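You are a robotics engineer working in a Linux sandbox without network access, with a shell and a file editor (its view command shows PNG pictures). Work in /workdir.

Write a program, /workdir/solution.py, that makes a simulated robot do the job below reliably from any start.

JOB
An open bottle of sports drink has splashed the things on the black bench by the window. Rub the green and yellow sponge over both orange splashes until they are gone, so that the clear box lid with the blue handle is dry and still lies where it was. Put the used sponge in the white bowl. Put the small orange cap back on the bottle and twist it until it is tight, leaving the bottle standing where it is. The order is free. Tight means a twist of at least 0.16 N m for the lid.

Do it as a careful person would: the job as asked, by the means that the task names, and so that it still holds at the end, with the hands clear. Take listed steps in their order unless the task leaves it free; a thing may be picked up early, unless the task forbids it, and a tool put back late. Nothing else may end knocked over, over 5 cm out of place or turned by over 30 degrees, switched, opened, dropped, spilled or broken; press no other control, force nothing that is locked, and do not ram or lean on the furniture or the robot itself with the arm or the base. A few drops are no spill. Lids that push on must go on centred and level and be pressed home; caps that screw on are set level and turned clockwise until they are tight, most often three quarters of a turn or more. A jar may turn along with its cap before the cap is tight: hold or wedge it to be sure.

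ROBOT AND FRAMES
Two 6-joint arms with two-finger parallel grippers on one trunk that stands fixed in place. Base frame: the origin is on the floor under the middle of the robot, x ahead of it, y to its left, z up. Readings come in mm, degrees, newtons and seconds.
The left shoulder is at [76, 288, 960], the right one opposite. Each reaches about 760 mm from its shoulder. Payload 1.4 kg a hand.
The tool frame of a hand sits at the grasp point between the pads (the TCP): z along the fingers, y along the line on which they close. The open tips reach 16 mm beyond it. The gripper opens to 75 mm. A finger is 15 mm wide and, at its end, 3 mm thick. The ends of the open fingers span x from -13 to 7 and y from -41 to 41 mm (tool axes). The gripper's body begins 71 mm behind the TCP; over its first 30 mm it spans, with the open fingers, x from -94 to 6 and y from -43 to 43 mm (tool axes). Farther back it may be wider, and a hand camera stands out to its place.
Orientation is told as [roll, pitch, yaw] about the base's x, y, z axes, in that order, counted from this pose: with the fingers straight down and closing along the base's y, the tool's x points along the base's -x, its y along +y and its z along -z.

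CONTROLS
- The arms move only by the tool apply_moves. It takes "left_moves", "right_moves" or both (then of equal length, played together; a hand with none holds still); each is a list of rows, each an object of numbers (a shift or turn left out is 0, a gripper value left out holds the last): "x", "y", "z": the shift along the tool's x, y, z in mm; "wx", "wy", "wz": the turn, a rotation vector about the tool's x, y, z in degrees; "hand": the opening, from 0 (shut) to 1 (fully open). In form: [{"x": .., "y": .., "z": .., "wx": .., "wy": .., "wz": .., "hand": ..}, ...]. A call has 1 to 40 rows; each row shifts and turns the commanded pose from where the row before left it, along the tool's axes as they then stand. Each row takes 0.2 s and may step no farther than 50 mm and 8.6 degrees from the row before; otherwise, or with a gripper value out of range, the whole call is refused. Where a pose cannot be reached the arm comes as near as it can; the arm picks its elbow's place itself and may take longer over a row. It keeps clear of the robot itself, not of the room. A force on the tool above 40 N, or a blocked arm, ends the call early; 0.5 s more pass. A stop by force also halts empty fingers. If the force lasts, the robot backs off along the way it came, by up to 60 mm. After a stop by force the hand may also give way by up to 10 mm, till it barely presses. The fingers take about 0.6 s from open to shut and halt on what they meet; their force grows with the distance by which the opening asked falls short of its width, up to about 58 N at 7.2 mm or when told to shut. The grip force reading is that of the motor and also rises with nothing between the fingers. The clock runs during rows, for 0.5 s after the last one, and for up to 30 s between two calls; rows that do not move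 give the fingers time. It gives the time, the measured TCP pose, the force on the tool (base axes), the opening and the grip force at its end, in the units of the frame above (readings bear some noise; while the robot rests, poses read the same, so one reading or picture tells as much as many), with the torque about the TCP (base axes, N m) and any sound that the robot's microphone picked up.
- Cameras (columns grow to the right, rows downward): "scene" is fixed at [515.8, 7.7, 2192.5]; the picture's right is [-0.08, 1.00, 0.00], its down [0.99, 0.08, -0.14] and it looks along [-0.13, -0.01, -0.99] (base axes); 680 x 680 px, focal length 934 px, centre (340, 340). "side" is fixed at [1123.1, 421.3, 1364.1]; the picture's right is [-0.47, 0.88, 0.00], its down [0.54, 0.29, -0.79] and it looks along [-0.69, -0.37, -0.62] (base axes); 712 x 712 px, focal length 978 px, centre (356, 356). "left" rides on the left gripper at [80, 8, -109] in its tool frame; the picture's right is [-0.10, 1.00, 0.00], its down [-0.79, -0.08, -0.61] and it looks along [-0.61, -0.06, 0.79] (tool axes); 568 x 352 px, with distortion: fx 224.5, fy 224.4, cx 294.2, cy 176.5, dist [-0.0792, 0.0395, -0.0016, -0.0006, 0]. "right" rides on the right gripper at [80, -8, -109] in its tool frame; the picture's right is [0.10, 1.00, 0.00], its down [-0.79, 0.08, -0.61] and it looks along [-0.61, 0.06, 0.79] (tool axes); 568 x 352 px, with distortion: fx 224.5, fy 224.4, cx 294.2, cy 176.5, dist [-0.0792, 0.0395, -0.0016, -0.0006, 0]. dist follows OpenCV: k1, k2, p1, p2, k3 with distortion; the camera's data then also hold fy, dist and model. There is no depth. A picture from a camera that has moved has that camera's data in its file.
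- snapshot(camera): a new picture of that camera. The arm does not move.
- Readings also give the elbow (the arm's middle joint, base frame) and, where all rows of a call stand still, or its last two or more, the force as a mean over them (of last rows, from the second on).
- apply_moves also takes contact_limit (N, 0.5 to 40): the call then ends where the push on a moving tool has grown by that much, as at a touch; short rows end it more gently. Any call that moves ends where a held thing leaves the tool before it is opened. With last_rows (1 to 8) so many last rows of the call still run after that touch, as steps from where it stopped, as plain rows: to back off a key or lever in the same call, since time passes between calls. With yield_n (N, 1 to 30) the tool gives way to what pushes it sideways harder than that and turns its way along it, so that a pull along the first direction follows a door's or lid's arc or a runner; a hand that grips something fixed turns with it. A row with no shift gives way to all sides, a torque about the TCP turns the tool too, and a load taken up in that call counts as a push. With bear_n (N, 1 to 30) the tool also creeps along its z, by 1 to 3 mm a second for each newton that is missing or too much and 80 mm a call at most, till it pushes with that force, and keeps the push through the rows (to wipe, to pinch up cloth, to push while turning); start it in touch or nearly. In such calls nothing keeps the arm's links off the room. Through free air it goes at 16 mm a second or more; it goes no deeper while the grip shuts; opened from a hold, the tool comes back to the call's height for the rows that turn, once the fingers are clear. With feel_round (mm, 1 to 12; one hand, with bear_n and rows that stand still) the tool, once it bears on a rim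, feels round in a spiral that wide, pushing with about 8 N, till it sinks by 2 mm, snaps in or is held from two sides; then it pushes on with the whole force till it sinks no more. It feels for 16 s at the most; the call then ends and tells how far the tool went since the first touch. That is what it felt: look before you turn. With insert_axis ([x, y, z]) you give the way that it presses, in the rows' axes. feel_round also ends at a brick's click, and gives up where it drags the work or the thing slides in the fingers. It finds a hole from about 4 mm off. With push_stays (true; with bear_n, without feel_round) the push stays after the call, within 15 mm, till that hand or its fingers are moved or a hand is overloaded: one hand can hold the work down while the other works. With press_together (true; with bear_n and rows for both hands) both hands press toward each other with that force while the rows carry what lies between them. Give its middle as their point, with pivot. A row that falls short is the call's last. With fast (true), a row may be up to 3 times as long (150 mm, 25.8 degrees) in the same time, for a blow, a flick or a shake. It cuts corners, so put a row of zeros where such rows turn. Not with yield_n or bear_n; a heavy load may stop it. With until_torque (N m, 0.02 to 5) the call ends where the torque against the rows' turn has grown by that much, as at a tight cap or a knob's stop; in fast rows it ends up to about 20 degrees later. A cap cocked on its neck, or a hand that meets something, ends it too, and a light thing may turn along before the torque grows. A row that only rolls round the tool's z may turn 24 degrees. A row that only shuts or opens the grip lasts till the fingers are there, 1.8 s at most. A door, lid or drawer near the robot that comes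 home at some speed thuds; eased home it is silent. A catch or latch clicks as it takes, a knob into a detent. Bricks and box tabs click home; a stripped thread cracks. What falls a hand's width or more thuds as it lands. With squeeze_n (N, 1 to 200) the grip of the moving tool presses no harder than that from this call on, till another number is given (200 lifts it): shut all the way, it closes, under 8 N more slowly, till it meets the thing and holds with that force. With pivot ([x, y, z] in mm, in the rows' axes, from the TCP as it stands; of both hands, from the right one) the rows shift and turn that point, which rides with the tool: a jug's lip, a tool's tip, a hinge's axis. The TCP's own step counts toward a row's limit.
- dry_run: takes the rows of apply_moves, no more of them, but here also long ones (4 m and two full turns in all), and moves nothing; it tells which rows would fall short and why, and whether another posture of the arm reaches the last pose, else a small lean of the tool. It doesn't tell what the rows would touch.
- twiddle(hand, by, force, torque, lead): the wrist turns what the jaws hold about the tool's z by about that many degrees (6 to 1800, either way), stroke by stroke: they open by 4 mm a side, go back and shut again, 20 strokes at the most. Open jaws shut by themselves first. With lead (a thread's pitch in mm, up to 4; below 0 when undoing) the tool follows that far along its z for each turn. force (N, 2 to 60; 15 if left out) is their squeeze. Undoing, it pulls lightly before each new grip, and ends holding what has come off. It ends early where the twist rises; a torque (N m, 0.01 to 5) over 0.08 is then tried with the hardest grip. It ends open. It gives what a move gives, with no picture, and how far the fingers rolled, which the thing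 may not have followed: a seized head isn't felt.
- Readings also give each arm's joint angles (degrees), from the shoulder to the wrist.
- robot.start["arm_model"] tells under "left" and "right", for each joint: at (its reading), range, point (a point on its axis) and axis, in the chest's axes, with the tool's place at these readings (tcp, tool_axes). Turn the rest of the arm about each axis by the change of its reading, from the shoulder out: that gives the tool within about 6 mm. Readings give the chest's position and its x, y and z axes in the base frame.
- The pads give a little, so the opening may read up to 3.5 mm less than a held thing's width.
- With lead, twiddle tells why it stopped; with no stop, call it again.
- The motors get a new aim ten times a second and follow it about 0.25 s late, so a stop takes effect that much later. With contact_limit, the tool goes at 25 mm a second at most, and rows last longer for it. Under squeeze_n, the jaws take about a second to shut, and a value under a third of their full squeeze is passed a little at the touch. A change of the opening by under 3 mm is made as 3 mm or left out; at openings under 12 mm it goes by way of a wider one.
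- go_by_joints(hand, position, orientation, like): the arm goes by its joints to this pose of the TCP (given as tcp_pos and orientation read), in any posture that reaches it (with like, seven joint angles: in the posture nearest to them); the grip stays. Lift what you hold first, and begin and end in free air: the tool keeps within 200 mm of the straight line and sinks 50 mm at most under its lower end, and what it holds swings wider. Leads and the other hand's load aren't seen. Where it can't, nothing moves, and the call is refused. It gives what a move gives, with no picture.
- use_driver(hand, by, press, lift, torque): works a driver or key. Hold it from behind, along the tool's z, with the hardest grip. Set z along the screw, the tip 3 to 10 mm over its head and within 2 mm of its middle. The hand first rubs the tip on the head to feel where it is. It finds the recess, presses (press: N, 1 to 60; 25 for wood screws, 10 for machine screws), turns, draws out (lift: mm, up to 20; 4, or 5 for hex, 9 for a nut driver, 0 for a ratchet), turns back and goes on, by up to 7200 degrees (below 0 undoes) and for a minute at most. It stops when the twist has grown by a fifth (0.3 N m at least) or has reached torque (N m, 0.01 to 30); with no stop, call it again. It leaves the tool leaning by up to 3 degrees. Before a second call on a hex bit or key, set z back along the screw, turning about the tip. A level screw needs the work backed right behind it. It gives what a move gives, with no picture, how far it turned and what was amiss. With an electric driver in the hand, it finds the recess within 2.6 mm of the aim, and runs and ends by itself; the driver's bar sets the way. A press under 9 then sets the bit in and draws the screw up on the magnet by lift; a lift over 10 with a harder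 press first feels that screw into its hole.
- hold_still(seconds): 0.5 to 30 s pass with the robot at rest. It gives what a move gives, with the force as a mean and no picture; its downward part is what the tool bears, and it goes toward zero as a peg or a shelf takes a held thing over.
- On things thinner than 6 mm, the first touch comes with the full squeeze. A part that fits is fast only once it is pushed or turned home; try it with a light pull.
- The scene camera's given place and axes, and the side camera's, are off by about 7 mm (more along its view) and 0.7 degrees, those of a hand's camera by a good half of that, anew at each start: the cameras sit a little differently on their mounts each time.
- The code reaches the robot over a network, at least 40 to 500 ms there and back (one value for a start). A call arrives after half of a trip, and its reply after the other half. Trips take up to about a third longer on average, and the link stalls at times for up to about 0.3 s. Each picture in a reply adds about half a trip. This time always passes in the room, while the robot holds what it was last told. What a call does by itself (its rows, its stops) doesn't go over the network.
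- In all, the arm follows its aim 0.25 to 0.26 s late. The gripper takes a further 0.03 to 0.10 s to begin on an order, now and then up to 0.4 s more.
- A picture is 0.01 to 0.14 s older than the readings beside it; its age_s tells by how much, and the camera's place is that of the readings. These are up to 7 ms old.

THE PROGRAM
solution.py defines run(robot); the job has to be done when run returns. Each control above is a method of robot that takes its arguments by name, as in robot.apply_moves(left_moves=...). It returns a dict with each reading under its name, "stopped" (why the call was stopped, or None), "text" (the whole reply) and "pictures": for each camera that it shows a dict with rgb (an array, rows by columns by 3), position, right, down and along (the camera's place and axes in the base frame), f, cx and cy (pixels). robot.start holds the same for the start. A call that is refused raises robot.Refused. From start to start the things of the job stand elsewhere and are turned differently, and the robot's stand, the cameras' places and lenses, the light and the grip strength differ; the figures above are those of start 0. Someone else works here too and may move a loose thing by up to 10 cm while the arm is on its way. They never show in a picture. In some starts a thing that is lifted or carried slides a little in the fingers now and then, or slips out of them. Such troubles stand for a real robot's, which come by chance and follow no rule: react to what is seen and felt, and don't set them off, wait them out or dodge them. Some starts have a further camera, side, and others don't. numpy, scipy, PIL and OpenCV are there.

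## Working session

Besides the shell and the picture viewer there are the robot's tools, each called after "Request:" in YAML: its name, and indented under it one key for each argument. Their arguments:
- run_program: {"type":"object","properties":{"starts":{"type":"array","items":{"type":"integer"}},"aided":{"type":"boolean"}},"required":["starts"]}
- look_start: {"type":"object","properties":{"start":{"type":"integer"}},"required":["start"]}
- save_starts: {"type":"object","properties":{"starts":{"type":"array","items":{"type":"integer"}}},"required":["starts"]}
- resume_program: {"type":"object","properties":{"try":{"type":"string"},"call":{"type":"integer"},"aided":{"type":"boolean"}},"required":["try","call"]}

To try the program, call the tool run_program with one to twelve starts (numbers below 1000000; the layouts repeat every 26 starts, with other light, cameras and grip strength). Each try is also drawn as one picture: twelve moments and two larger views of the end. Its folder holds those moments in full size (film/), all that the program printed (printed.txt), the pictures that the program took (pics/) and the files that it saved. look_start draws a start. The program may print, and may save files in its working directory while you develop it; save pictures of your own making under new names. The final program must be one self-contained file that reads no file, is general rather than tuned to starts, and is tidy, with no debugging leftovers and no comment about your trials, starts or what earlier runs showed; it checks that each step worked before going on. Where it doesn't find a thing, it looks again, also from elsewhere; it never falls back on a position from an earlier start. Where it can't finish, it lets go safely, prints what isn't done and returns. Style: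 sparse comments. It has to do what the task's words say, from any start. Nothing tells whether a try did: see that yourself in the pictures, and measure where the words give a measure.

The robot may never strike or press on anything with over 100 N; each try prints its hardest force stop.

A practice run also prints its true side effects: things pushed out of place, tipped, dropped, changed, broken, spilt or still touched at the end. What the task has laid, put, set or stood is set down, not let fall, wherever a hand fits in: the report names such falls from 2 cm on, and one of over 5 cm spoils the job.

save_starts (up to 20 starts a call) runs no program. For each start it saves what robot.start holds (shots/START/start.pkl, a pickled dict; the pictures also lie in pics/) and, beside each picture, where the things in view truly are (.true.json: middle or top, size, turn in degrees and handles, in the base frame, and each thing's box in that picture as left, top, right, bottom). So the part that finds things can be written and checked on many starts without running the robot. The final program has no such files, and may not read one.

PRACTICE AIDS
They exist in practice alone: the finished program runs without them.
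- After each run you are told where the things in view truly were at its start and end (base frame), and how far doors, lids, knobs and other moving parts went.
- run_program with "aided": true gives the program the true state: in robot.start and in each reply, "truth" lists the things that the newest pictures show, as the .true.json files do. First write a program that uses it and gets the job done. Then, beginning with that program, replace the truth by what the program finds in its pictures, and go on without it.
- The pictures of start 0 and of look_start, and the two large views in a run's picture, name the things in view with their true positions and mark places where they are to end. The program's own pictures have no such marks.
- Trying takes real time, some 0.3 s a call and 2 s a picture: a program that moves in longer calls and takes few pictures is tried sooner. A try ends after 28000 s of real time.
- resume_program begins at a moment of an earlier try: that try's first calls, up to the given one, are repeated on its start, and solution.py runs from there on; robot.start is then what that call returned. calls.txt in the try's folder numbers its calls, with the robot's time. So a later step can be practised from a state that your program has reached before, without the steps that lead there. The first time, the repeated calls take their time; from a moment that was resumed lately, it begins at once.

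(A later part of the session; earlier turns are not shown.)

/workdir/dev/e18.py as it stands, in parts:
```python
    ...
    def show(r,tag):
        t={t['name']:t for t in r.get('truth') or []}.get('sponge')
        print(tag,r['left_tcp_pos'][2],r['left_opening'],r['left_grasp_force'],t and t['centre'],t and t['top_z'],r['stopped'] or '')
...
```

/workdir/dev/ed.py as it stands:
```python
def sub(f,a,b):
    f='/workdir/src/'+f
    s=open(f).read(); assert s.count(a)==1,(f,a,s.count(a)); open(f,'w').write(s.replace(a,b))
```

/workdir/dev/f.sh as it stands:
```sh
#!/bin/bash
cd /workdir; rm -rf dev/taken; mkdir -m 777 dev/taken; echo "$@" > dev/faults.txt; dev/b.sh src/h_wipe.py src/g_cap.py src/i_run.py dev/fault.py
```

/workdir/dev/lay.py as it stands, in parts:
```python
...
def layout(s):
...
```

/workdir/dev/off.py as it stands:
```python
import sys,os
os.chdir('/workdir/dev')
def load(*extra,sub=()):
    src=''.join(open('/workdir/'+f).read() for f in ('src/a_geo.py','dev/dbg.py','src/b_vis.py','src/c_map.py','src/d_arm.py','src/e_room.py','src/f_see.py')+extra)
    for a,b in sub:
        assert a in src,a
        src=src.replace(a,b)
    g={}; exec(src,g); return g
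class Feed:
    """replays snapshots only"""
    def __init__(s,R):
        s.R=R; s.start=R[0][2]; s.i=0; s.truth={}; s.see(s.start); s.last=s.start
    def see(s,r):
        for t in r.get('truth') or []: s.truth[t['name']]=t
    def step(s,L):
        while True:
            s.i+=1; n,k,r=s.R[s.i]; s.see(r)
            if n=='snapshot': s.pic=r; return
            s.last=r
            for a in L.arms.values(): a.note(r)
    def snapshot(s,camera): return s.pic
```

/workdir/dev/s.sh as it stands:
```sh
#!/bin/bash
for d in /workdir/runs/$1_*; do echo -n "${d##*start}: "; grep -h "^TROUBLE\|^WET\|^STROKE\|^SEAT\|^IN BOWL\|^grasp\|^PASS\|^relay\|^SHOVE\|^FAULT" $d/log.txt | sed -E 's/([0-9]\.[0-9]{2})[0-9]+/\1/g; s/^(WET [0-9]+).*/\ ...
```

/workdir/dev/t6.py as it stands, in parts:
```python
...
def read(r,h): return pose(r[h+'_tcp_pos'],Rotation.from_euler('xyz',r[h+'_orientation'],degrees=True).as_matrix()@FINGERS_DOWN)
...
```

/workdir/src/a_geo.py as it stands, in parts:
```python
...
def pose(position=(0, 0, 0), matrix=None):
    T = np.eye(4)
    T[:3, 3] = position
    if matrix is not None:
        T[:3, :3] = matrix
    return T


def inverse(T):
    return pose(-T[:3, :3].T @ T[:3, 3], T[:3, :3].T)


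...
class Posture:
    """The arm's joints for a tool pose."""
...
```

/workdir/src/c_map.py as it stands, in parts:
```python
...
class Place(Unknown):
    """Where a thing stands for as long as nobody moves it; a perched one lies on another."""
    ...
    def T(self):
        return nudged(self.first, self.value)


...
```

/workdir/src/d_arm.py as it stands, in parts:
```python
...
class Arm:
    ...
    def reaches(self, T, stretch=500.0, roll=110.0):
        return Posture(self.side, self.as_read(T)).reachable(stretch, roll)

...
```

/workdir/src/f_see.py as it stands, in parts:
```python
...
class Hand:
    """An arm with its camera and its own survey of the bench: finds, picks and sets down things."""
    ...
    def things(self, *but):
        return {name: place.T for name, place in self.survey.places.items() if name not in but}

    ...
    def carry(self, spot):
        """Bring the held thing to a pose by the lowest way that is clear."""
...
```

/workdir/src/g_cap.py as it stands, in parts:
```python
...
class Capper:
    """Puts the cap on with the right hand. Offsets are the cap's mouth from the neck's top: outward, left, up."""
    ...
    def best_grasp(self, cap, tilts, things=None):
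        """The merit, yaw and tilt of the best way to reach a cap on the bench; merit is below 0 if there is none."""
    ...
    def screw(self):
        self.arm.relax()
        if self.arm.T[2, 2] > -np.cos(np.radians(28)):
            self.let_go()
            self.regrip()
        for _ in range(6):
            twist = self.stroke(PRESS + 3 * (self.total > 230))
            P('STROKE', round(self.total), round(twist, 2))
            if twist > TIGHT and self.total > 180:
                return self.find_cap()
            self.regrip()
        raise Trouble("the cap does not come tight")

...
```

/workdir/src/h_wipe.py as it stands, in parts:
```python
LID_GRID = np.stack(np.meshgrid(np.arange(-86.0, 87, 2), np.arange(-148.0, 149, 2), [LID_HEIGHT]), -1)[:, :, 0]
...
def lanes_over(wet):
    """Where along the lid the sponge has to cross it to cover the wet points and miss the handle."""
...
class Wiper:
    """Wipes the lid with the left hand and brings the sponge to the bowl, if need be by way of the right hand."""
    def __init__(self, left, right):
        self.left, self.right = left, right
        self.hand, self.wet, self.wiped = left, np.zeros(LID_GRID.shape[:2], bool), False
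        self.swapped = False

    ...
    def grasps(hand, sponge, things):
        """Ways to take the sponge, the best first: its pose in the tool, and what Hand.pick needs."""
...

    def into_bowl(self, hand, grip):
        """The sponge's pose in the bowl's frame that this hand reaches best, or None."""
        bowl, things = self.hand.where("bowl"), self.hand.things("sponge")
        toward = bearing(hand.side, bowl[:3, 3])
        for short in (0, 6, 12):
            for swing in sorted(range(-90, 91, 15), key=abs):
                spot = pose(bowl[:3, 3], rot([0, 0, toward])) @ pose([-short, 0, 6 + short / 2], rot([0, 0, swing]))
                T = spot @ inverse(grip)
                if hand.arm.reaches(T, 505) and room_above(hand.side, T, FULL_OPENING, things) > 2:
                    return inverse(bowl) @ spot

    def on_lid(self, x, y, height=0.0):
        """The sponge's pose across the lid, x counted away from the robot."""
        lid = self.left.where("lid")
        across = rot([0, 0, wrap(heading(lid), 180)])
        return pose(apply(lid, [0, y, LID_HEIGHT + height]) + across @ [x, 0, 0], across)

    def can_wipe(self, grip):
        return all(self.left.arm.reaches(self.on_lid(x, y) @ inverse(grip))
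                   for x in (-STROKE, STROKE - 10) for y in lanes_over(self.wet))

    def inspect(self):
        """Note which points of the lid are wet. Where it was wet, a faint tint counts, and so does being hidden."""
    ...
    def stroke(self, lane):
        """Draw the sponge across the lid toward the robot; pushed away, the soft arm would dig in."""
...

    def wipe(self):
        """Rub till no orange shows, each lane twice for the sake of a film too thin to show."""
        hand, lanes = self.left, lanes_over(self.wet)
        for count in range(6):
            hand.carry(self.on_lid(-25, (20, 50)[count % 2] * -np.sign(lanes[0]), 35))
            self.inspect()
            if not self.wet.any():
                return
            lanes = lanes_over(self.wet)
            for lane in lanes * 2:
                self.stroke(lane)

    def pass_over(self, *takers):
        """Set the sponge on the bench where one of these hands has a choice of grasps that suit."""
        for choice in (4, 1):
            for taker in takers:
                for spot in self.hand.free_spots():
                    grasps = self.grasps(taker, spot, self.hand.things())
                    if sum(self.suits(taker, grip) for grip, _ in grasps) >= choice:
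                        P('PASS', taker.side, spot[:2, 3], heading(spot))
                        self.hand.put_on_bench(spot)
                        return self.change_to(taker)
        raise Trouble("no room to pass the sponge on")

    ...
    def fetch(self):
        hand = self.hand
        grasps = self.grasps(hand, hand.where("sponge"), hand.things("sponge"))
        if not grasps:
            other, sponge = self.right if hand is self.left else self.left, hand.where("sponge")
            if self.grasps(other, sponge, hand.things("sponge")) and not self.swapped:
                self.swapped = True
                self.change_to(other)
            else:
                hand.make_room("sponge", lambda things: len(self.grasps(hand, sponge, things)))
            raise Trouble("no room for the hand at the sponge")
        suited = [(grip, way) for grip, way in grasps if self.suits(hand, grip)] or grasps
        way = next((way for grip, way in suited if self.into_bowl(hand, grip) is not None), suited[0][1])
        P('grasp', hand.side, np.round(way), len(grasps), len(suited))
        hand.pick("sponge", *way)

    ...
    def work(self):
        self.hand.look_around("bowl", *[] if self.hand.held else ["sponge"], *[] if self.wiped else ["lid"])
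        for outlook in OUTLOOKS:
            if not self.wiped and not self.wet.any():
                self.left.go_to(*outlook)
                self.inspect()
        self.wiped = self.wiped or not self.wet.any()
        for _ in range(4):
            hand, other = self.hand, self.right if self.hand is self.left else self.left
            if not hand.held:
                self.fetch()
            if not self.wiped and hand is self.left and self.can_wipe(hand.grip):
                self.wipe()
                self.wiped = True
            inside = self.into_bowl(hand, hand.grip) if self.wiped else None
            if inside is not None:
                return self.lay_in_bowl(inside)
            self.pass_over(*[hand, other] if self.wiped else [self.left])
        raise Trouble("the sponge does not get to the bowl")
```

```bash
cd /workdir; dev/s.sh 035 | cut -c1-520; echo; grep -B3 -A2 "^TROUBLE" runs/035_start163/log.txt | cut -c1-170;  awk '/^FAULT fired/{f=1} f{print}' runs/035_start149/log.txt | grep -v "pred [blc]\|cand [blc]\|feel\|snap" | sed 's/ F \[.*op/ op/; s/{.hand.*} t/t/' | cut -c1-125 | tail -32
```

```text
141: FAULT j;WET 936;g left [-1. 25. 0. 0.] 14 13;FAULT fired;TROUBLE the sponge is not in the fingers;g left [-0. 20. 0. 0.] 20 16;TROUBLE things are not where they were;g left [ 1. 20. 0. 0.] 16 14;WET 1283;WET 487;WET 470;WET 450;WET 440;WET 403;TROUBLE the hand is not where it was sent;g left [308. 25. 0. 0.] 10 10;B 0.23 -0.01;

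143: FAULT c2;WET 965;g left [354. 25. 0. 0.] 12 12;WET 1272;WET 0;FAULT fired;TROUBLE the sponge is not in the fingers;g left [ 1. 25. 0. 8.] 20 11;B 0.23 -0.01;

144: FAULT i1;WET 930;g left [-0. 30. 0. 0.] 8 8;WET 1577;WET 0;FAULT fired;B 0.22 -0.01;

145: FAULT c1;WET 360;g left [14. 20. 0. 0.] 17 17;WET 1052;WET 0;FAULT fired;TROUBLE the sponge is not in the fingers;g left [352. 20. 0. 8.] 20 13;B 0.23 -0.01;

147: FAULT h2;WET 964;g left [357. 15. 0. 0.] 15 12;WET 1223;WET 0;FAULT fired;TROUBLE the sponge is not in the fingers;g left [311. 15. 0. 0.] 17 17;B 0.25 -0.01;

148: FAULT b;WET 1009;g left [287. 40. -12. 0.] 20 17;FAULT fired;WET 1290;TROUBLE the sponge is not in the fingers;g left [356. 45. 0. 0.] 20 16;WET 1376;WET 43;WET 0;B 0.12 -0.01;

149: FAULT h1;WET 940;g left [274. 15. 0. 0.] 12 12;WET 1215;WET 0;FAULT fired;TROUBLE the sponge is not in the fingers;g left [313. 15. 0. 0.] 15 15;B 0.26 -0.02;

163: FAULT i2;WET 557;g left [27. 15. 0. 0.] 20 18;WET 1179;WET 0;FAULT fired;TROUBLE stopped in row 1 (left hand): the held thing lef;B 0.27 0.0;


#82  l 1  t161 [409.6 56.9 531.9] [-1.6 -15.9 5.2] F [1.8 -1.3 -2.8] M [0.01 0 -0.02] op 74.5 0.1  (415,66,503) (420,-10,463,90,0) 
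#83  l 1  t165 [410.7 60.1 531.8] [-0.7 -16.4 5.2] F [0.2 0.4 -0.4] M [0.02 -0.03 -0.01] op 31.6 3.1 STOP stopped in row 1 (left hand): the held thing left the tool; the 
#84 go_by_joints l 0 {'hand': 'left', 'position': [410.7, 60.1, 531.8], 'orientation': [-0.7, -16.4, 5.2], 'like': [34.6, 82.0, 0.0, 82.9, 1.9, 99.9, 38.6]} t166 [411.3 6
TROUBLE stopped in row 1 (left hand): the held thing left the tool; the commanded pose is now the measured one
#85 hold_still r 0 {'seconds': 0.5} t168 [331.1 -331.5 852.9] [-0.2 -0.8 -0.2] F [0.1 -0.7 0.3] M [0 -0.01 0] op 75.1 0.0  (418,69,501) (420,-7,469,90,6) 
#86 go_by_joints l 0 {'hand': 'left', 'position': [411.4, 61.0, 531.9], 'orientation': [-0.5, -16.6, 5.3], 'like': [34.5, 82.0, 0.0, 82.9, 1.9, 100.2, 38.6]} t169 [411.8 
#95 go_by_joints l 0 t152 [391.6 -68.8 539] [0.7 -18 -46.5] op 31.6 0.1  (401,-58,465) (394,-59,463,-91,0) 
#96  l 1  t153 [391.5 -68.9 539] [0.7 -18 -46.5] op 54.8 0.0  (401,-58,465) (394,-59,463,-91,0) 
#97  l 9  t155 [389.8 -66.5 576.5] [0.7 -17.5 -46.5] op 54.8 0.0  (401,-58,465) (394,-59,463,-91,0) 
    cand sponge 0.9 0.96 [386. -66.] False
  NEW PLACE sponge [380. -58. 458.]
    pred sponge 0.73 14 14 [-0.1  0.  -0.3  0.1  1.4 -0.1]
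grasp left [313.  15.   0.   0.] 15 15
#100  l 10  t159 [389.5 -61.4 777.7] [0.7 -17.1 -46.1] op 54.8 0.1  (401,-58,465) (394,-59,463,-91,0) 
#101  l 2  t160 [387.8 -62.5 778.1] [0.3 -17.5 -45] op 74.8 0.1  (401,-58,465) (394,-59,463,-91,0) 
#102  l 10  t162 [389.4 -67.3 590.1] [0 -17.8 -44.8] op 74.8 0.0  (401,-58,465) (394,-59,463,-91,0) 
    pred sponge 0.92 44 48 [ 0.3  0.1 -0.2 -1.1  0.7  2.6]
#104  l 6  t164 [389.6 -63.7 519.2] [0.2 -17.6 -44.8] op 74.8 0.0  (401,-58,465) (394,-59,463,-91,0) 
    pred sponge 0.94 45 48 [ 0.  -0.8  0.1  0.5  0.8 -1.8]
#106  l 14  t168 [390.6 -64.2 486.4] [0.1 -17.8 -44.7] op 74.8 0.0  (401,-58,465) (394,-59,463,-91,0) 
#107  l 1 {'squeeze_n': 7.0} t171 [390.7 -65.1 487.2] [-0.2 -17.6 -44.8] op 46.7 5.1  (402,-58,464) (394,-59,463,-91,0) 
  grip [-0.1  0.   0.3] 46.7
#108  l 6  t173 [388.4 -61.5 502.7] [-0.1 -16.8 -44.8] op 46.7 4.6  (399,-55,477) (394,-59,463,-91,0) 
#109  l 5  t174 [385.7 -58.2 535.5] [-0.2 -16.3 -44.8] op 46.7 4.6  (396,-52,510) (394,-59,463,-91,0) 
#110  l 2  t175 [384.4 -64.8 538] [0.1 -17.1 -46.6] op 46.7 4.1  (397,-58,513) (394,-59,463,-91,0) 
#111  l 2  t176 [384.6 -64.9 538.1] [0.2 -17.2 -46.6] op 46.7 4.0  (397,-58,513) (394,-59,463,-91,0) 
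#113  l 14  t180 [384.8 -69 487.3] [0.3 -17.3 -47] op 46.7 4.7  (398,-61,464) (394,-59,463,-91,0) 
#114  l 3  t181 [383.8 -68.9 486.6] [0.1 -17.8 -46.7] op 46.7 4.9  (397,-61,464) (394,-59,463,-91,0) 
#115  l 3  t182 [383.3 -68.7 485.5] [0.1 -17.6 -47] op 46.7 4.8  (397,-61,464) (394,-59,463,-91,0) 
#116  l 3  t184 [385.1 -68.2 484.5] [0.1 -17.5 -46.6] op 46.7 4.7  (397,-61,464) (394,-59,463,-91,0) 
#117  l 3  t185 [385.1 -68.7 484.3] [0.2 -17.8 -46.9] op 46.7 5.1  (398,-61,463) (394,-59,463,-91,0) 
#118  l 2  t186 [385.7 -69 485.6] [0.2 -17.7 -46.8] op 46.7 4.4  (398,-61,464) (394,-59,463,-91,0) 
#119  l 1  t187 [385.6 -69.2 485.6] [0.2 -17.7 -46.8] op 74.8 0.1  (396,-58,463) (394,-59,463,-91,0) 
#120  l 10  t189 [383.9 -66.3 537.5] [0.2 -17.1 -46.9] op 74.8 0.0  (396,-58,463) (394,-59,463,-91,0) 
IN BOWL 0.26 -0.02
#122  l 12  t192 [382.8 -63.6 777.1] [0.2 -16.9 -47] op 74.8 0.0  (396,-58,463) (394,-59,463,-91,0) 
#123  l 17  t196 [345.3 331 854.3] [0.9 -1.9 1.6] op 74.8 0.1  (396,-58,463) (394,-59,463,-91,0) 
#124  r 2  t197 [329.1 -330.3 851] [0 -0.3 -0.1] op 75.1 0.0  (530,-200,447,90,0) (373,-312,546,81,0) 
```

```bash
cd /workdir; awk '/^FAULT fired/{f=1} f{print}' runs/035_start141/log.txt | grep -v "pred [blc]\|cand [blc]\|feel\|tone" | sed 's/ F \[.*op/ op/; s/{.hand.*} t/t/; s/(478,-50,463,176,0)//' | cut -c1-125 > /tmp/l; grep -n "TROUBLE\|grip\|stroke\|WET\|NEW" /tmp/l | head -30 | tr '\n' ';'; echo; grep -B8 -A1 "^TROUBLE things" /tmp/l;  grep -B6 -A1 "^TROUBLE the hand" /tmp/l; grep -A2 "  grip" /tmp/l | head -4; grep -B2 "^WET" /tmp/l | grep "snap left" | head -2
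```

```text
5:TROUBLE the sponge is not in the fingers;17:  NEW PLACE sponge [413. 154. 446.];31:TROUBLE things are not where they were;56:  grip [0.4 0.  0.1] 51.0;63:WET 1283 0 [-100. -114.];77:  stroke -100.0 55.0 -7.5 [-48.1  -1.6  -5. ];91:  stroke -114.0 55.0 -10.5 [-43.2  -2.7  -6.9];104:  stroke -100.0 55.0 -9.6 [-44.   -2.   -6.9];118:  stroke -114.0 55.0 -10.9 [-40.8  -3.3  -7.4];125:WET 487 0 [-100.];137:  stroke -100.0 55.0 -10.1 [-41.9  -2.5  -6.6];148:  stroke -100.0 55.0 -7.2 [-45.3  -1.5  -5.8];155:WET 470 0 [-100.];162:  stroke -100.0 55.0 1.8 [-61.8   1.4  -1.1];172:  stroke -100.0 55.0 -7.1 [-44.   -0.7  -6.1];179:WET 450 0 [-100.];186:  stroke -100.0 55.0 1.2 [-56.4   1.3  -3. ];194:  stroke -100.0 55.0 -0.1 [-54.5   1.1  -2.9];201:WET 440 0 [-100.];208:  stroke -100.0 55.0 0.1 [-54.6   1.5  -3.2];217:  stroke -100.0 55.0 -1.8 [-50.3   1.5  -3.9];224:WET 403 0 [-100.];233:  stroke -100.0 55.0 -8.2 [-39.1   0.1  -7.7];242:  stroke -100.0 55.0 -6.8 [-42.2   0.4  -6.7];252:TROUBLE the hand is not where it was sent;259:  NEW PLACE cap [ 488. -172.  431.];261:  NEW PLACE cap [ 504. -190.  438.];266:  NEW PLACE sponge [460. -39. 456.];282:  grip [4.4 0.  0.5] 42.7;
#52 snap left
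    pred sponge 0.6 29 48 [ 0.3  0.5  0.7  1.4  1.3 -5.5]
#53  l 6  t89 [437.4 145.6 512.3] [-2.6 -25.5 2.4] op 74.9 0.0  (445,154,467)  
#54 snap left
    pred sponge 0.48 23 48 [ 0.1  0.9  0.1  0.1  2.2 -2.8]
    cand sponge 0.47 0.46 [416. 156.] True
#55 snap scene
    pred sponge 0.0 0 0 [0. 0. 0. 0. 0. 0.]
TROUBLE things are not where they were
#56 hold_still r 0 {'seconds': 0.5} t91 [326.2 -331.1 847.3] [-0.2 0.6 -0.2] op 75.0 0.0  (445,154,467)  
#240  l 2  t412 [455.1 -48.3 543.6] [0.4 -25.5 -41] op 47.9 5.4  (465,-33,532)  
#241 snap left
#242  l 14  t416 [459 -54.5 488.8] [0.3 -26.3 -41] op 47.9 5.9  (469,-38,481)  
#243  l 3  t417 [455.7 -53.7 478.7] [0.1 -26.2 -41] op 48.0 5.3  (465,-36,474) (476,-49,463,176,0) 
#244  l 3  t419 [468.2 -63.9 491.3] [0.1 -27.8 -40.9] op 47.9 5.2  (469,-39,481) (476,-49,463,176,0) 
#245  l 2  t420 [484.3 -75.4 512.1] [0.6 -30.1 -41.3] op 47.9 4.7  (489,-55,508) (476,-49,463,176,0) 
TROUBLE the hand is not where it was sent
#246 hold_still r 0 {'seconds': 0.5} t421 [326 -331.4 846] [-0.2 0.8 0] op 75.0 0.0  (491,-57,511) (476,-49,463,176,0) 
  grip [0.4 0.  0.1] 51.0
#71  l 6  t115 [433.5 146.1 493.8] [-2.1 -24.7 2.3] op 47.9 5.0  (441,155,483)  
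#72  l 2  t116 [430.2 147.5 516.7] [-1.7 -24.2 2.1] op 47.9 4.6  (437,157,506)  
--
#75 snap left
#132 snap left
```

```bash
cd /workdir/dev; cat > t28.py <<'E'
import pickle,numpy as np,sys
from off import load
g=load(); pose,Rotation,FD,Posture,tb=g['pose'],g['Rotation'],g['FINGERS_DOWN'],g['Posture'],g['twist_between']
np.set_printoptions(suppress=True,linewidth=200,precision=1)
def recs(d):
    f=open(f'/workdir/runs/{d}/rec.pkl','rb')
    while True:
        try: yield pickle.load(f)
        except (EOFError,pickle.UnpicklingError): return
S=sys.argv[2]
def rd(r,s=S): return pose(r[s+'_tcp_pos'],Rotation.from_euler('xyz',r[s+'_orientation'],degrees=True).as_matrix()@FD)
for n,(name,k,r) in enumerate(recs(sys.argv[1])):
    if name=='start': C=rd(r); continue
    if name=='go_by_joints' and k['hand']==S: C=pose(k['position'],Rotation.from_euler('xyz',k['orientation'],degrees=True).as_matrix()@FD)
    if S+'_moves' in k:
        for row in k[S+'_moves']: C=C@pose([row[a] for a in 'xyz'],g['rot']([row[a] for a in ('wx','wy','wz')]))
        if int(sys.argv[3])<=n<=int(sys.argv[4]):
            print(n,r['time'],rd(r)[:3,3],'lead',tb(rd(r),C)[3:],'stretch %.0f %.0f'%(Posture(S,rd(r)).stretch,Posture(S,C).stretch),Posture(S,C).joints-Posture(S,rd(r)).joints,r[S+'_contact_force'],[x for x in r if x.startswith(('stopped in','left hand','right hand','heard'))])
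E
python t28.py 035_start141 left 239 245; python t28.py 035_start141 left 77 88; python pic.py 035_start141 3 0.75 54 75 132
```

```text
239 410.9 [455.4 -48.8 542.1] lead [-3.5 -1.9  1.1] stretch 478 478 [-0.3 -0.2 -0.2  0.9 -0.4 -0.2] [-1.5, 3.1, 1.9] []
240 412.0 [455.1 -48.3 543.6] lead [ 0.9 -6.   9.4] stretch 478 477 [-0.2 -1.4  0.8 -0.1 -0.4 -0.7] [4.1, -3.6, -4.6] []
242 416.1 [459.  -54.5 488.8] lead [-5.9 -0.5 -0.1] stretch 505 504 [-0.3 -0.9  1.8 -0.4 -0.3 -0.7] [-5.2, 6.2, 5.6] []
243 417.4 [455.7 -53.7 478.7] lead [-12.7   7.6  -6.1] stretch 508 506 [-0.2 -0.6  2.4  0.6 -0.1 -0.5] [2.7, -2.7, -0.9] []
244 418.8 [468.2 -63.9 491.3] lead [-24.8  19.3 -28.6] stretch 511 510 [-0.3  2.3  1.8  0.   0.3 -0.5] [-14.0, 13.1, 18.2] []
245 419.9 [484.3 -75.4 512.1] lead [-16.1  11.5 -20.8] stretch 513 511 [-0.1  1.   2.6 -1.3 -0.3 -0.5] [-11.7, 10.1, 14.6] []
77 123.1 [519.7 229.9 511.3] lead [-4.6 -1.1 -4.3] stretch 436 436 [-0.3  0.5  0.1 -0.1  0.2 -0.4] [0.3, 0.6, 1.6] []
79 125.7 [521.  227.8 490.8] lead [-3.8 -2.3 -4.4] stretch 447 447 [-0.3  0.7 -0.4  0.2 -0.1 -0.3] [-3.3, 0.1, 4.6] []
80 127.1 [519.1 228.3 487.7] lead [-14.8   0.3  -9.9] stretch 448 447 [-0.3  1.1  0.3  0.9  0.1 -0.2] [1.5, 0.7, 2.0] []
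81 128.4 [518.6 228.1 486.2] lead [-14.5  -0.7 -11.3] stretch 448 449 [-0.3  1.4 -0.3  1.  -0.3 -0.1] [-2.7, 0.7, 4.7] []
82 129.7 [518.7 228.1 484.6] lead [-14.8  -0.3 -11.2] stretch 449 449 [-0.3  1.4 -0.2  1.  -0.2  0.2] [-1.5, 0.6, 4.8] []
83 131.0 [519.  227.9 483.7] lead [-15.1  -0.1 -11.9] stretch 450 450 [-0.3  1.5 -0.2  0.9 -0.2  0.2] [-2.0, 1.5, 6.3] []
84 132.3 [519.1 227.9 482.4] lead [-15.3  -0.1 -11.6] stretch 451 451 [-0.2  1.4  0.1  0.7 -0.3  0.3] [-2.6, 0.8, 6.0] []
85 133.6 [519.7 227.6 480.9] lead [-14.1  -0.1 -10.9] stretch 452 451 [-0.2  1.3  0.2  0.3 -0.3  0.2] [-2.1, 1.7, 5.5] []
86 134.9 [519.9 227.7 480.2] lead [-14.4  -0.2 -11.8] stretch 452 452 [-0.2  1.5  0.1  0.2 -0.3  0.2] [-2.3, 0.6, 7.2] []
87 136.2 [520.1 227.6 479.5] lead [-16.   -0.2 -12.3] stretch 453 452 [-0.2  1.4  0.3  0.2 -0.3  0. ] [-2.6, 1.5, 6.6] []
88 137.5 [520.1 227.4 479.1] lead [-19.9   1.  -14. ] stretch 453 452 [-0.2  1.5  0.6  0.4 -0.3  0.4] [1.6, 0.1, 4.1] []
```

View /workdir/dev/m0.png

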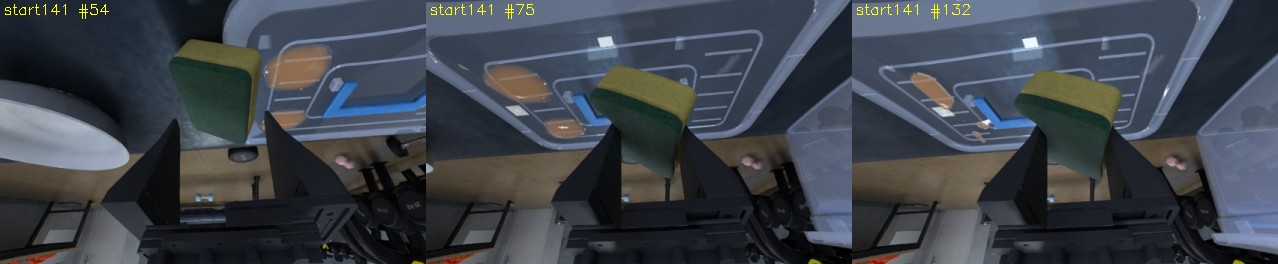

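```bash
cd /workdir/dev; cat >> t28.py <<'E'
            if len(sys.argv)>5: print('     joints',r[S+'_joint angles'],'mine',Posture(S,rd(r)).joints,'cmd',Posture(S,C).joints, [[round(v,1) for v in row.values()] for row in k[S+'_moves']][-3:] if n>242 else '')
E
python t28.py 035_start141 left 240 245 j; python - <<'E'
import pickle
d=pickle.load(open('/workdir/shots/0/start.pkl','rb'))
m=d['arm_model']['left']
print([(j['range']) for j in (m['joints'] if 'joints' in m else m.values()) if isinstance(j,dict)])
E
```

```text
240 412.0 [455.1 -48.3 543.6] lead [ 0.9 -6.   9.4] stretch 478 477 [-0.2 -1.4  0.8 -0.1 -0.4 -0.7] [4.1, -3.6, -4.6] []
     joints [41.5, 90.6, 0.0, 57.9, 5.9, 90.6, 0.5] mine [-41.6  90.6  57.9   6.    0.6  -0.5] cmd [-41.8  89.2  58.7   6.    0.2  -1.2] 
242 416.1 [459.  -54.5 488.8] lead [-5.9 -0.5 -0.1] stretch 505 504 [-0.3 -0.9  1.8 -0.4 -0.3 -0.7] [-5.2, 6.2, 5.6] []
     joints [41.8, 106.3, 0.0, 37.4, 9.9, 90.7, 0.7] mine [-41.8 106.4  37.2  10.1   0.6  -0.7] cmd [-42.1 105.5  39.    9.7   0.4  -1.3] 
243 417.4 [455.7 -53.7 478.7] lead [-12.7   7.6  -6.1] stretch 508 506 [-0.2 -0.6  2.4  0.6 -0.1 -0.5] [2.7, -2.7, -0.9] []
     joints [41.9, 108.9, 0.0, 34.4, 10.5, 90.5, 0.8] mine [-41.9 108.9  34.4  10.5   0.5  -0.8] cmd [-42.1 108.3  36.8  11.2   0.3  -1.3] [[8.3, 0.0, 6.4, 0.0, 0.7, 0.0], [5.4, 0.1, 1.2, -0.0, 0.7, 0.0], [5.4, 0.1, 1.3, -0.0, 0.7, 0.0]]
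244 418.8 [468.2 -63.9 491.3] lead [-24.8  19.3 -28.6] stretch 511 510 [-0.3  2.3  1.8  0.   0.3 -0.5] [-14.0, 13.1, 18.2] []
     joints [41.8, 109.7, 0.0, 29.6, 12.9, 90.5, 0.8] mine [-41.8 109.7  29.6  12.9   0.5  -0.8] cmd [-42.1 112.   31.4  12.9   0.8  -1.3] [[4.6, 1.5, 8.7, -0.4, -0.0, 0.0], [0.0, 0.0, 0.0, -0.0, 0.0, 0.0], [0.0, 0.0, 0.0, -0.0, 0.0, 0.0]]
245 419.9 [484.3 -75.4 512.1] lead [-16.1  11.5 -20.8] stretch 513 511 [-0.1  1.   2.6 -1.3 -0.3 -0.5] [-11.7, 10.1, 14.6] []
     joints [41.7, 108.4, 0.0, 27.6, 13.8, 90.7, 0.3] mine [-41.7 108.7  27.   14.2   0.8  -0.4] cmd [-41.8 109.7  29.6  12.9   0.5  -0.8] [[-32.3, 1.7, -11.1, 0.2, -3.1, 0.2], [-8.2, -0.1, -2.0, 0.0, -1.0, -0.0]]
[]
```

```bash
cd /workdir/dev; python - <<'E'
import pickle,glob,numpy as np
d=pickle.load(open('/workdir/shots/0/start.pkl','rb'))
print(str(d['arm_model']['left'])[:900])
def recs(d):
    f=open(f'{d}/rec.pkl','rb')
    while True:
        try: yield pickle.load(f)
        except (EOFError,pickle.UnpicklingError): return
for d in sorted(glob.glob('/workdir/runs/03[2-5]_*')):
    q=np.array([[r['left_joint angles'][1],r['right_joint angles'][1]] for n,k,r in recs(d) if 'left_joint angles' in r])
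    print(d[-8:],q.max(0),end='; ')
E
```

```text
{'at': [35.34, 25.18, 0.0, 94.05, 60.31, 90.37, 35.24], 'range': [[-148.0, 173.0], [-88.0, 118.0], [0.0, 0.0], [2.0, 175.0], [-88.0, 88.0], [2.0, 178.0], [-118.0, 118.0]], 'point': [[60.0, 300.0, -40.9], [76.3, 288.4, 0.0], [76.3, 288.4, 0.0], [167.9, 223.4, 238.9], [366.2, 82.8, 171.6], [399.0, 59.7, 98.0], [367.1, 82.5, 62.3]], 'axis': [[0.0, 0.0, -1.0], [0.5784, 0.8157, 0.0], [0.0, 0.0, 0.0], [0.5784, 0.8157, 0.0], [0.5784, 0.8157, 0.0], [0.8157, -0.5784, 0.008], [-0.0102, -0.0006, 0.9999]], 'slides': [False, False, False, False, False, False, False], 'tcp': [324.4, 82.7, -69.1], 'tool_axes': [[-0.9999, 0.0016, -0.0102], [0.0016, 1.0, 0.0006], [0.0102, 0.0006, -0.9999]]}
start105 [109.8 107.6]; start107 [112.1 113.5]; start108 [109.6 107.4]; start109 [109.1 108.5]; start110 [111.3 107.1]; start111 [102.1 100.6]; start112 [107.9 106.2]; start113 [109.8 107.9]; start114 [107.8 106.3]; start115 [106.3 107.1]; start116 [108.6 105.6]; _start37 [108.  106.7]; start107 [107.4 113.8]; start113 [110.3 107.3]; start114 [107.8 106.2]; start116 [109.9 105.6]; start137 [101.9 101.3]; 3_start2 [109.1 108.1]; start132 [106.9  26.7]; start135 [ 37.1 109.6]; start138 [ 36.2 101.8]; start139 [ 34.3 107.7]; start140 [ 45.4 105.5]; start141 [100.3  21.1]; start142 [108.1 107.9]; start163 [92.9 27.2]; start141 [109.7  21.1]; start143 [105.4  29.6]; start144 [109.8  37.6]; start145 [107.2  22. ]; start147 [103.   41.5]; start148 [112.2  27.4]; start149 [110.1  32.3]; start163 [99.1 27.2]; 
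```

```bash
cd /workdir/dev; cat > t29.py <<'E'
import glob,sys
sys.argv=['','','left']
src=open('t28.py').read().split('for n,(name')[0]; exec(src)
rows=[]
for d in sorted(glob.glob('/workdir/runs/03[1-5]_*')):
  R=[(a,b,{k:v for k,v in c.items() if k!='pictures'}) for a,b,c in recs(d.split('/')[-1])]
  for S in ('left','right'):
    best=None
    for n,(name,k,r) in enumerate(R):
        if name=='start': C=rd(r,S); continue
        if name=='go_by_joints' and k['hand']==S: C=pose(k['position'],Rotation.from_euler('xyz',k['orientation'],degrees=True).as_matrix()@FD)
        if S+'_moves' in k:
            for row in k[S+'_moves']: C=C@pose([row[a] for a in 'xyz'],g['rot']([row[a] for a in ('wx','wy','wz')]))
            q=r[S+'_joint angles']; qc=Posture(S,C).joints; qm=Posture(S,rd(r,S)).joints
            if q[1]>108.5 and (best is None or q[1]>=best[2]): best=(S[0],q[0],q[1],q[3],round(qc[1]-qm[1],1),round(qc[2]-qm[2],1),d[-12:],n)
    if best: rows.append(best)
for r in sorted(rows): print(*r)
E
python t29.py
```

```text
l 24.0 109.8 40.0 1.8 0.3 035_start144 29
l 25.1 110.1 34.5 1.2 1.0 035_start149 29
l 35.6 110.6 31.2 -0.2 0.9 /031_start31 94
l 35.9 109.1 34.9 -0.1 0.5 032_start109 94
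l 38.3 110.2 38.7 -0.1 1.2 /031_start18 93
l 38.6 112.2 38.5 -0.1 0.3 035_start148 146
l 39.2 110.3 39.8 2.2 -0.9 /031_start20 92
l 39.3 111.3 37.9 2.9 -2.1 032_start110 88
l 40.3 109.1 33.1 -1.1 2.8 s/033_start2 88
l 40.5 109.6 39.5 2.7 -1.7 032_start108 98
l 41.8 109.7 29.6 2.3 1.8 035_start141 244
l 43.6 109.8 29.4 -0.7 3.1 032_start105 89
l 43.9 108.6 38.2 -0.5 2.0 032_start116 98
l 44.3 109.9 37.9 1.9 0.2 033_start116 97
l 44.8 112.1 29.2 -1.8 4.7 032_start107 97
l 49.2 109.8 41.2 2.4 -0.9 032_start113 92
l 49.3 110.2 34.3 -0.2 1.1 /031_start42 95
l 49.3 110.3 39.0 -0.1 0.3 033_start113 94
r 9.0 108.6 46.6 2.0 -0.3 /031_start31 122
r 9.1 109.6 44.2 1.7 0.3 034_start135 26
r 10.2 113.8 35.5 -1.0 0.6 033_start107 132
r 10.3 113.5 36.4 0.4 -0.1 032_start107 129
r 14.1 109.7 36.6 -1.3 1.3 /031_start18 168
```

```bash
cd /workdir/dev; python - <<'E'
from ed import sub
f='h_wipe.py'
s=open('/workdir/src/h_wipe.py').read()
a=s.index('    def wipe(self)'); b=s.index('    def pass_over')
sub(f,s[a:b],'''    def wipe(self):
        """Rub while it helps, each lane twice for the sake of a film too thin to show."""
        for count in range(4):
            before, far_end = self.wet.sum(), -np.sign(lanes_over(self.wet)[0])
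            self.left.carry(self.on_lid(-25, (20, 50)[count % 2] * far_end, 35))
            self.inspect()
            if not self.wet.any() or count and self.wet.sum() > before / 3:
                break
            for lane in lanes_over(self.wet) * 2:
                self.stroke(lane)
        self.rounds += 1
        self.wiped = not self.wet.any() or self.rounds == 3

''')
sub(f,'''                self.wipe()
                self.wiped = True
''','''                self.wipe()
''')
sub(f,'for _ in range(4):\n            hand, other','for _ in range(6):\n            hand, other')
sub(f,'self.swapped = False','self.rounds, self.swapped = 0, False')
sub(f,'def into_bowl(self, hand, grip):','def into_bowl(self, hand, grip, stretch=505.0):')
sub(f,'if hand.arm.reaches(T, 505) and room_above','if hand.arm.reaches(T, stretch) and room_above')
sub(f,'''        way = next((way for grip, way in suited if self.into_bowl(hand, grip) is not None), suited[0][1])
''','''        way = next((way for stretch in (493, 505) for grip, way in suited
                    if self.into_bowl(hand, grip, stretch) is not None), suited[0][1])
''')
E
cat > t30.py <<'E'
from lay import layout
from off import load
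import numpy as np,pickle
g=load('src/h_wipe.py','src/g_cap.py'); globals().update(g); g['P']=lambda *a:None
class Rb: pass
rb=Rb(); rb.start=pickle.load(open('/workdir/shots/0/start.pkl','rb'))
for s in range(26):
    L,R=Hand(rb,'left'),Hand(rb,'right'); T=layout(s)
    for h in (L,R): h.survey.places={k:Place(v) for k,v in T.items()}
    w=Wiper(L,R); w.wet=(abs(LID_GRID[...,1]+102)<30)&(abs(LID_GRID[...,0])<70)
    out=[]
    def pick(name,*way):
        grip=next(gp for gp,wy in w.grasps(L,T['sponge'],L.things('sponge')) if wy==way); ins=w.into_bowl(L,grip)
        print(s,np.round(way),w.can_wipe(grip),None if ins is None else (round(Posture('left',T['bowl']@ins@inverse(grip)).stretch),np.round(np.linalg.norm(ins[:2,3]))),end=' | ')
    L.pick=pick; w.fetch()
    c=Capper(R); a=c.best_grasp(T['cap'],range(0,21,5)); print(np.round(a if a[0]>0 else c.best_grasp(T['cap'],range(25,51,5))))
E
python t30.py
```

```text
0 [10. 25.  0.  0.] True (498, np.float64(6.0)) | [ 52. -20.  20.]Traceback (most recent call last):
  File "/workdir/dev/t30.py", line 15, in <module>
    L.pick=pick; w.fetch()
                 ~~~~~~~^^
  File "<string>", line 1226, in fetch
  File "/workdir/dev/t30.py", line 13, in pick
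    grip=next(gp for gp,wy in w.grasps(L,T['sponge'],L.things('sponge')) if wy==way); ins=w.into_bowl(L,grip)
StopIteration
```

```bash
cd /workdir; ls; cat dev/all.sh; wc -l src/*.py dev/dbg.py; cat dev/dbg.py; cat dev/s.sh
```

```text
__pycache__
dev
old
pics
runs
shots
solution.py
src
start0
#!/bin/bash
cd /workdir; dev/b.sh src/h_wipe.py src/g_cap.py src/i_run.py
  121 src/a_geo.py
  229 src/b_vis.py
  105 src/c_map.py
  154 src/d_arm.py
   72 src/e_room.py
  317 src/f_see.py
  245 src/g_cap.py
  202 src/h_wipe.py
   48 src/i_run.py
   59 dev/dbg.py
 1552 total
import pickle,glob,time
np.set_printoptions(linewidth=200,suppress=True)
LOG=open('log.txt','w')
RESUME=None
def P(*a): print(*a,file=LOG); LOG.flush()
def records(d):
    f=open(f'/workdir/runs/{d}/rec.pkl','rb'); out=[]
    while True:
        try: out.append(pickle.load(f))
        except EOFError: break
    for n,k,r in out:
        for c,p in r['pictures'].items():
            if 'png' in p: p['rgb']=cv2.imdecode(p['png'],1)
    if 'rgb' not in out[0][2]['pictures']['scene']:
        files=[x for x in sorted(glob.glob(f'/workdir/runs/{d}/pics/*.png')) if '/000_' not in x]
        for c,p in out[0][2]['pictures'].items(): p['rgb']=cv2.imread(f'/workdir/runs/{d}/pics/000_{c}.png')[...,::-1]
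        for n,k,r in out[1:]:
            for c,p in r['pictures'].items(): p['rgb']=cv2.imread(files.pop(0))[...,::-1]
    return out
class Spy:
    def __init__(s,robot):
        s.r=robot; s.Refused=getattr(robot,'Refused',RuntimeError); s.truth={}; s.n=0; s.watch=[]; s.arms=[]
        s.old=records(RESUME[0])[:RESUME[1]+1] if RESUME else []
        s.start=s.old[0][2] if s.old else robot.start
        s.rec=open('rec.pkl','wb'); s.see(s.start); s.keep('start',{},s.start)
    def keep(s,name,k,r):
        r=dict(r); r['pictures']={c:{**{a:b for a,b in p.items() if a!='rgb'},'png':cv2.imencode('.png',np.asarray(p['rgb'],np.uint8))[1]} for c,p in r.get('pictures',{}).items()}
        pickle.dump((name,k,r),s.rec); s.rec.flush()
    def see(s,r):
        for t in r.get('truth') or []: s.truth[t['name']]=t
    def __getattr__(s,name):
        def call(**k):
            s.n+=1
            if s.n<len(s.old):
                while name=='snapshot' and s.old[s.n][0]!=name:
                    s.see(s.old[s.n][2]); s.keep(*s.old[s.n]); s.last=s.old[s.n][2]
                    for a in s.arms: a.note(s.last)
                    s.n+=1
                if name!='snapshot' and s.old[s.n][0]=='snapshot':
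                    s.n-=1; return s.last
                r=s.old[s.n][2]
                if name!='snapshot': s.last=r
            else: r=getattr(s.r,name)(**k)
            s.see(r); s.keep(name,k,r)
            if name=='snapshot': P(f'#{s.n} snap',k['camera'])
            else:
                h=k.get('hand') or ('left' if 'left_moves' in k else 'right')
                opts={a:(np.round(b,2).tolist() if isinstance(b,(list,float)) else b) for a,b in k.items() if not a.endswith('_moves')}
                n=len(k.get(h+'_moves',[]))
                extra=[l for l in r['text'].split('\n') if not l.startswith(('left_','right_','chest','time')) and 'joints allow' not in l]
                tr=[(*t['centre'],t.get('yaw'),t.get('tilt')) for t in [s.truth.get(n) for n in s.watch] if t]
                tr=' '.join('('+','.join('%g'%x for x in t if x is not None)+')' for t in tr)
                f=lambda v:'['+' '.join('%g'%x for x in v)+']'
                if h+'_tcp_pos' in r:
                    P(f'#{s.n}',name if name!='apply_moves' else '',h[0],n,opts or '','t%.0f'%r['time'],f(r[h+'_tcp_pos']),f(r[h+'_orientation']),'F',f(r[h+'_contact_force']),'M',f(r[h+'_wrist_torque']),'op',r[h+'_opening'],r[h+'_grasp_force'],'STOP '+str(r['stopped']) if r['stopped'] else '',tr,extra or '')
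            return r
        return call
    def t(s,name): 
        t=s.truth.get(name); return t and (t.get('centre'),t.get('yaw'))
#!/bin/bash
for d in /workdir/runs/$1_*; do echo -n "${d##*start}: "; grep -h "^TROUBLE\|^WET\|^STROKE\|^SEAT\|^IN BOWL\|^grasp\|^PASS\|^relay\|^SHOVE\|^FAULT" $d/log.txt | sed -E 's/([0-9]\.[0-9]{2})[0-9]+/\1/g; s/^(WET [0-9]+).*/\1/; s/^SEAT ([0-9]) False.*/s/; s/^SEAT ([0-9]) True.*/S/; s/STROKE/st/; s/IN BOWL/B/; s/grasp/g/' | cut -c1-56 | tr -s ' ' | tr '\n' ';' | cut -c1-600; echo; done
```

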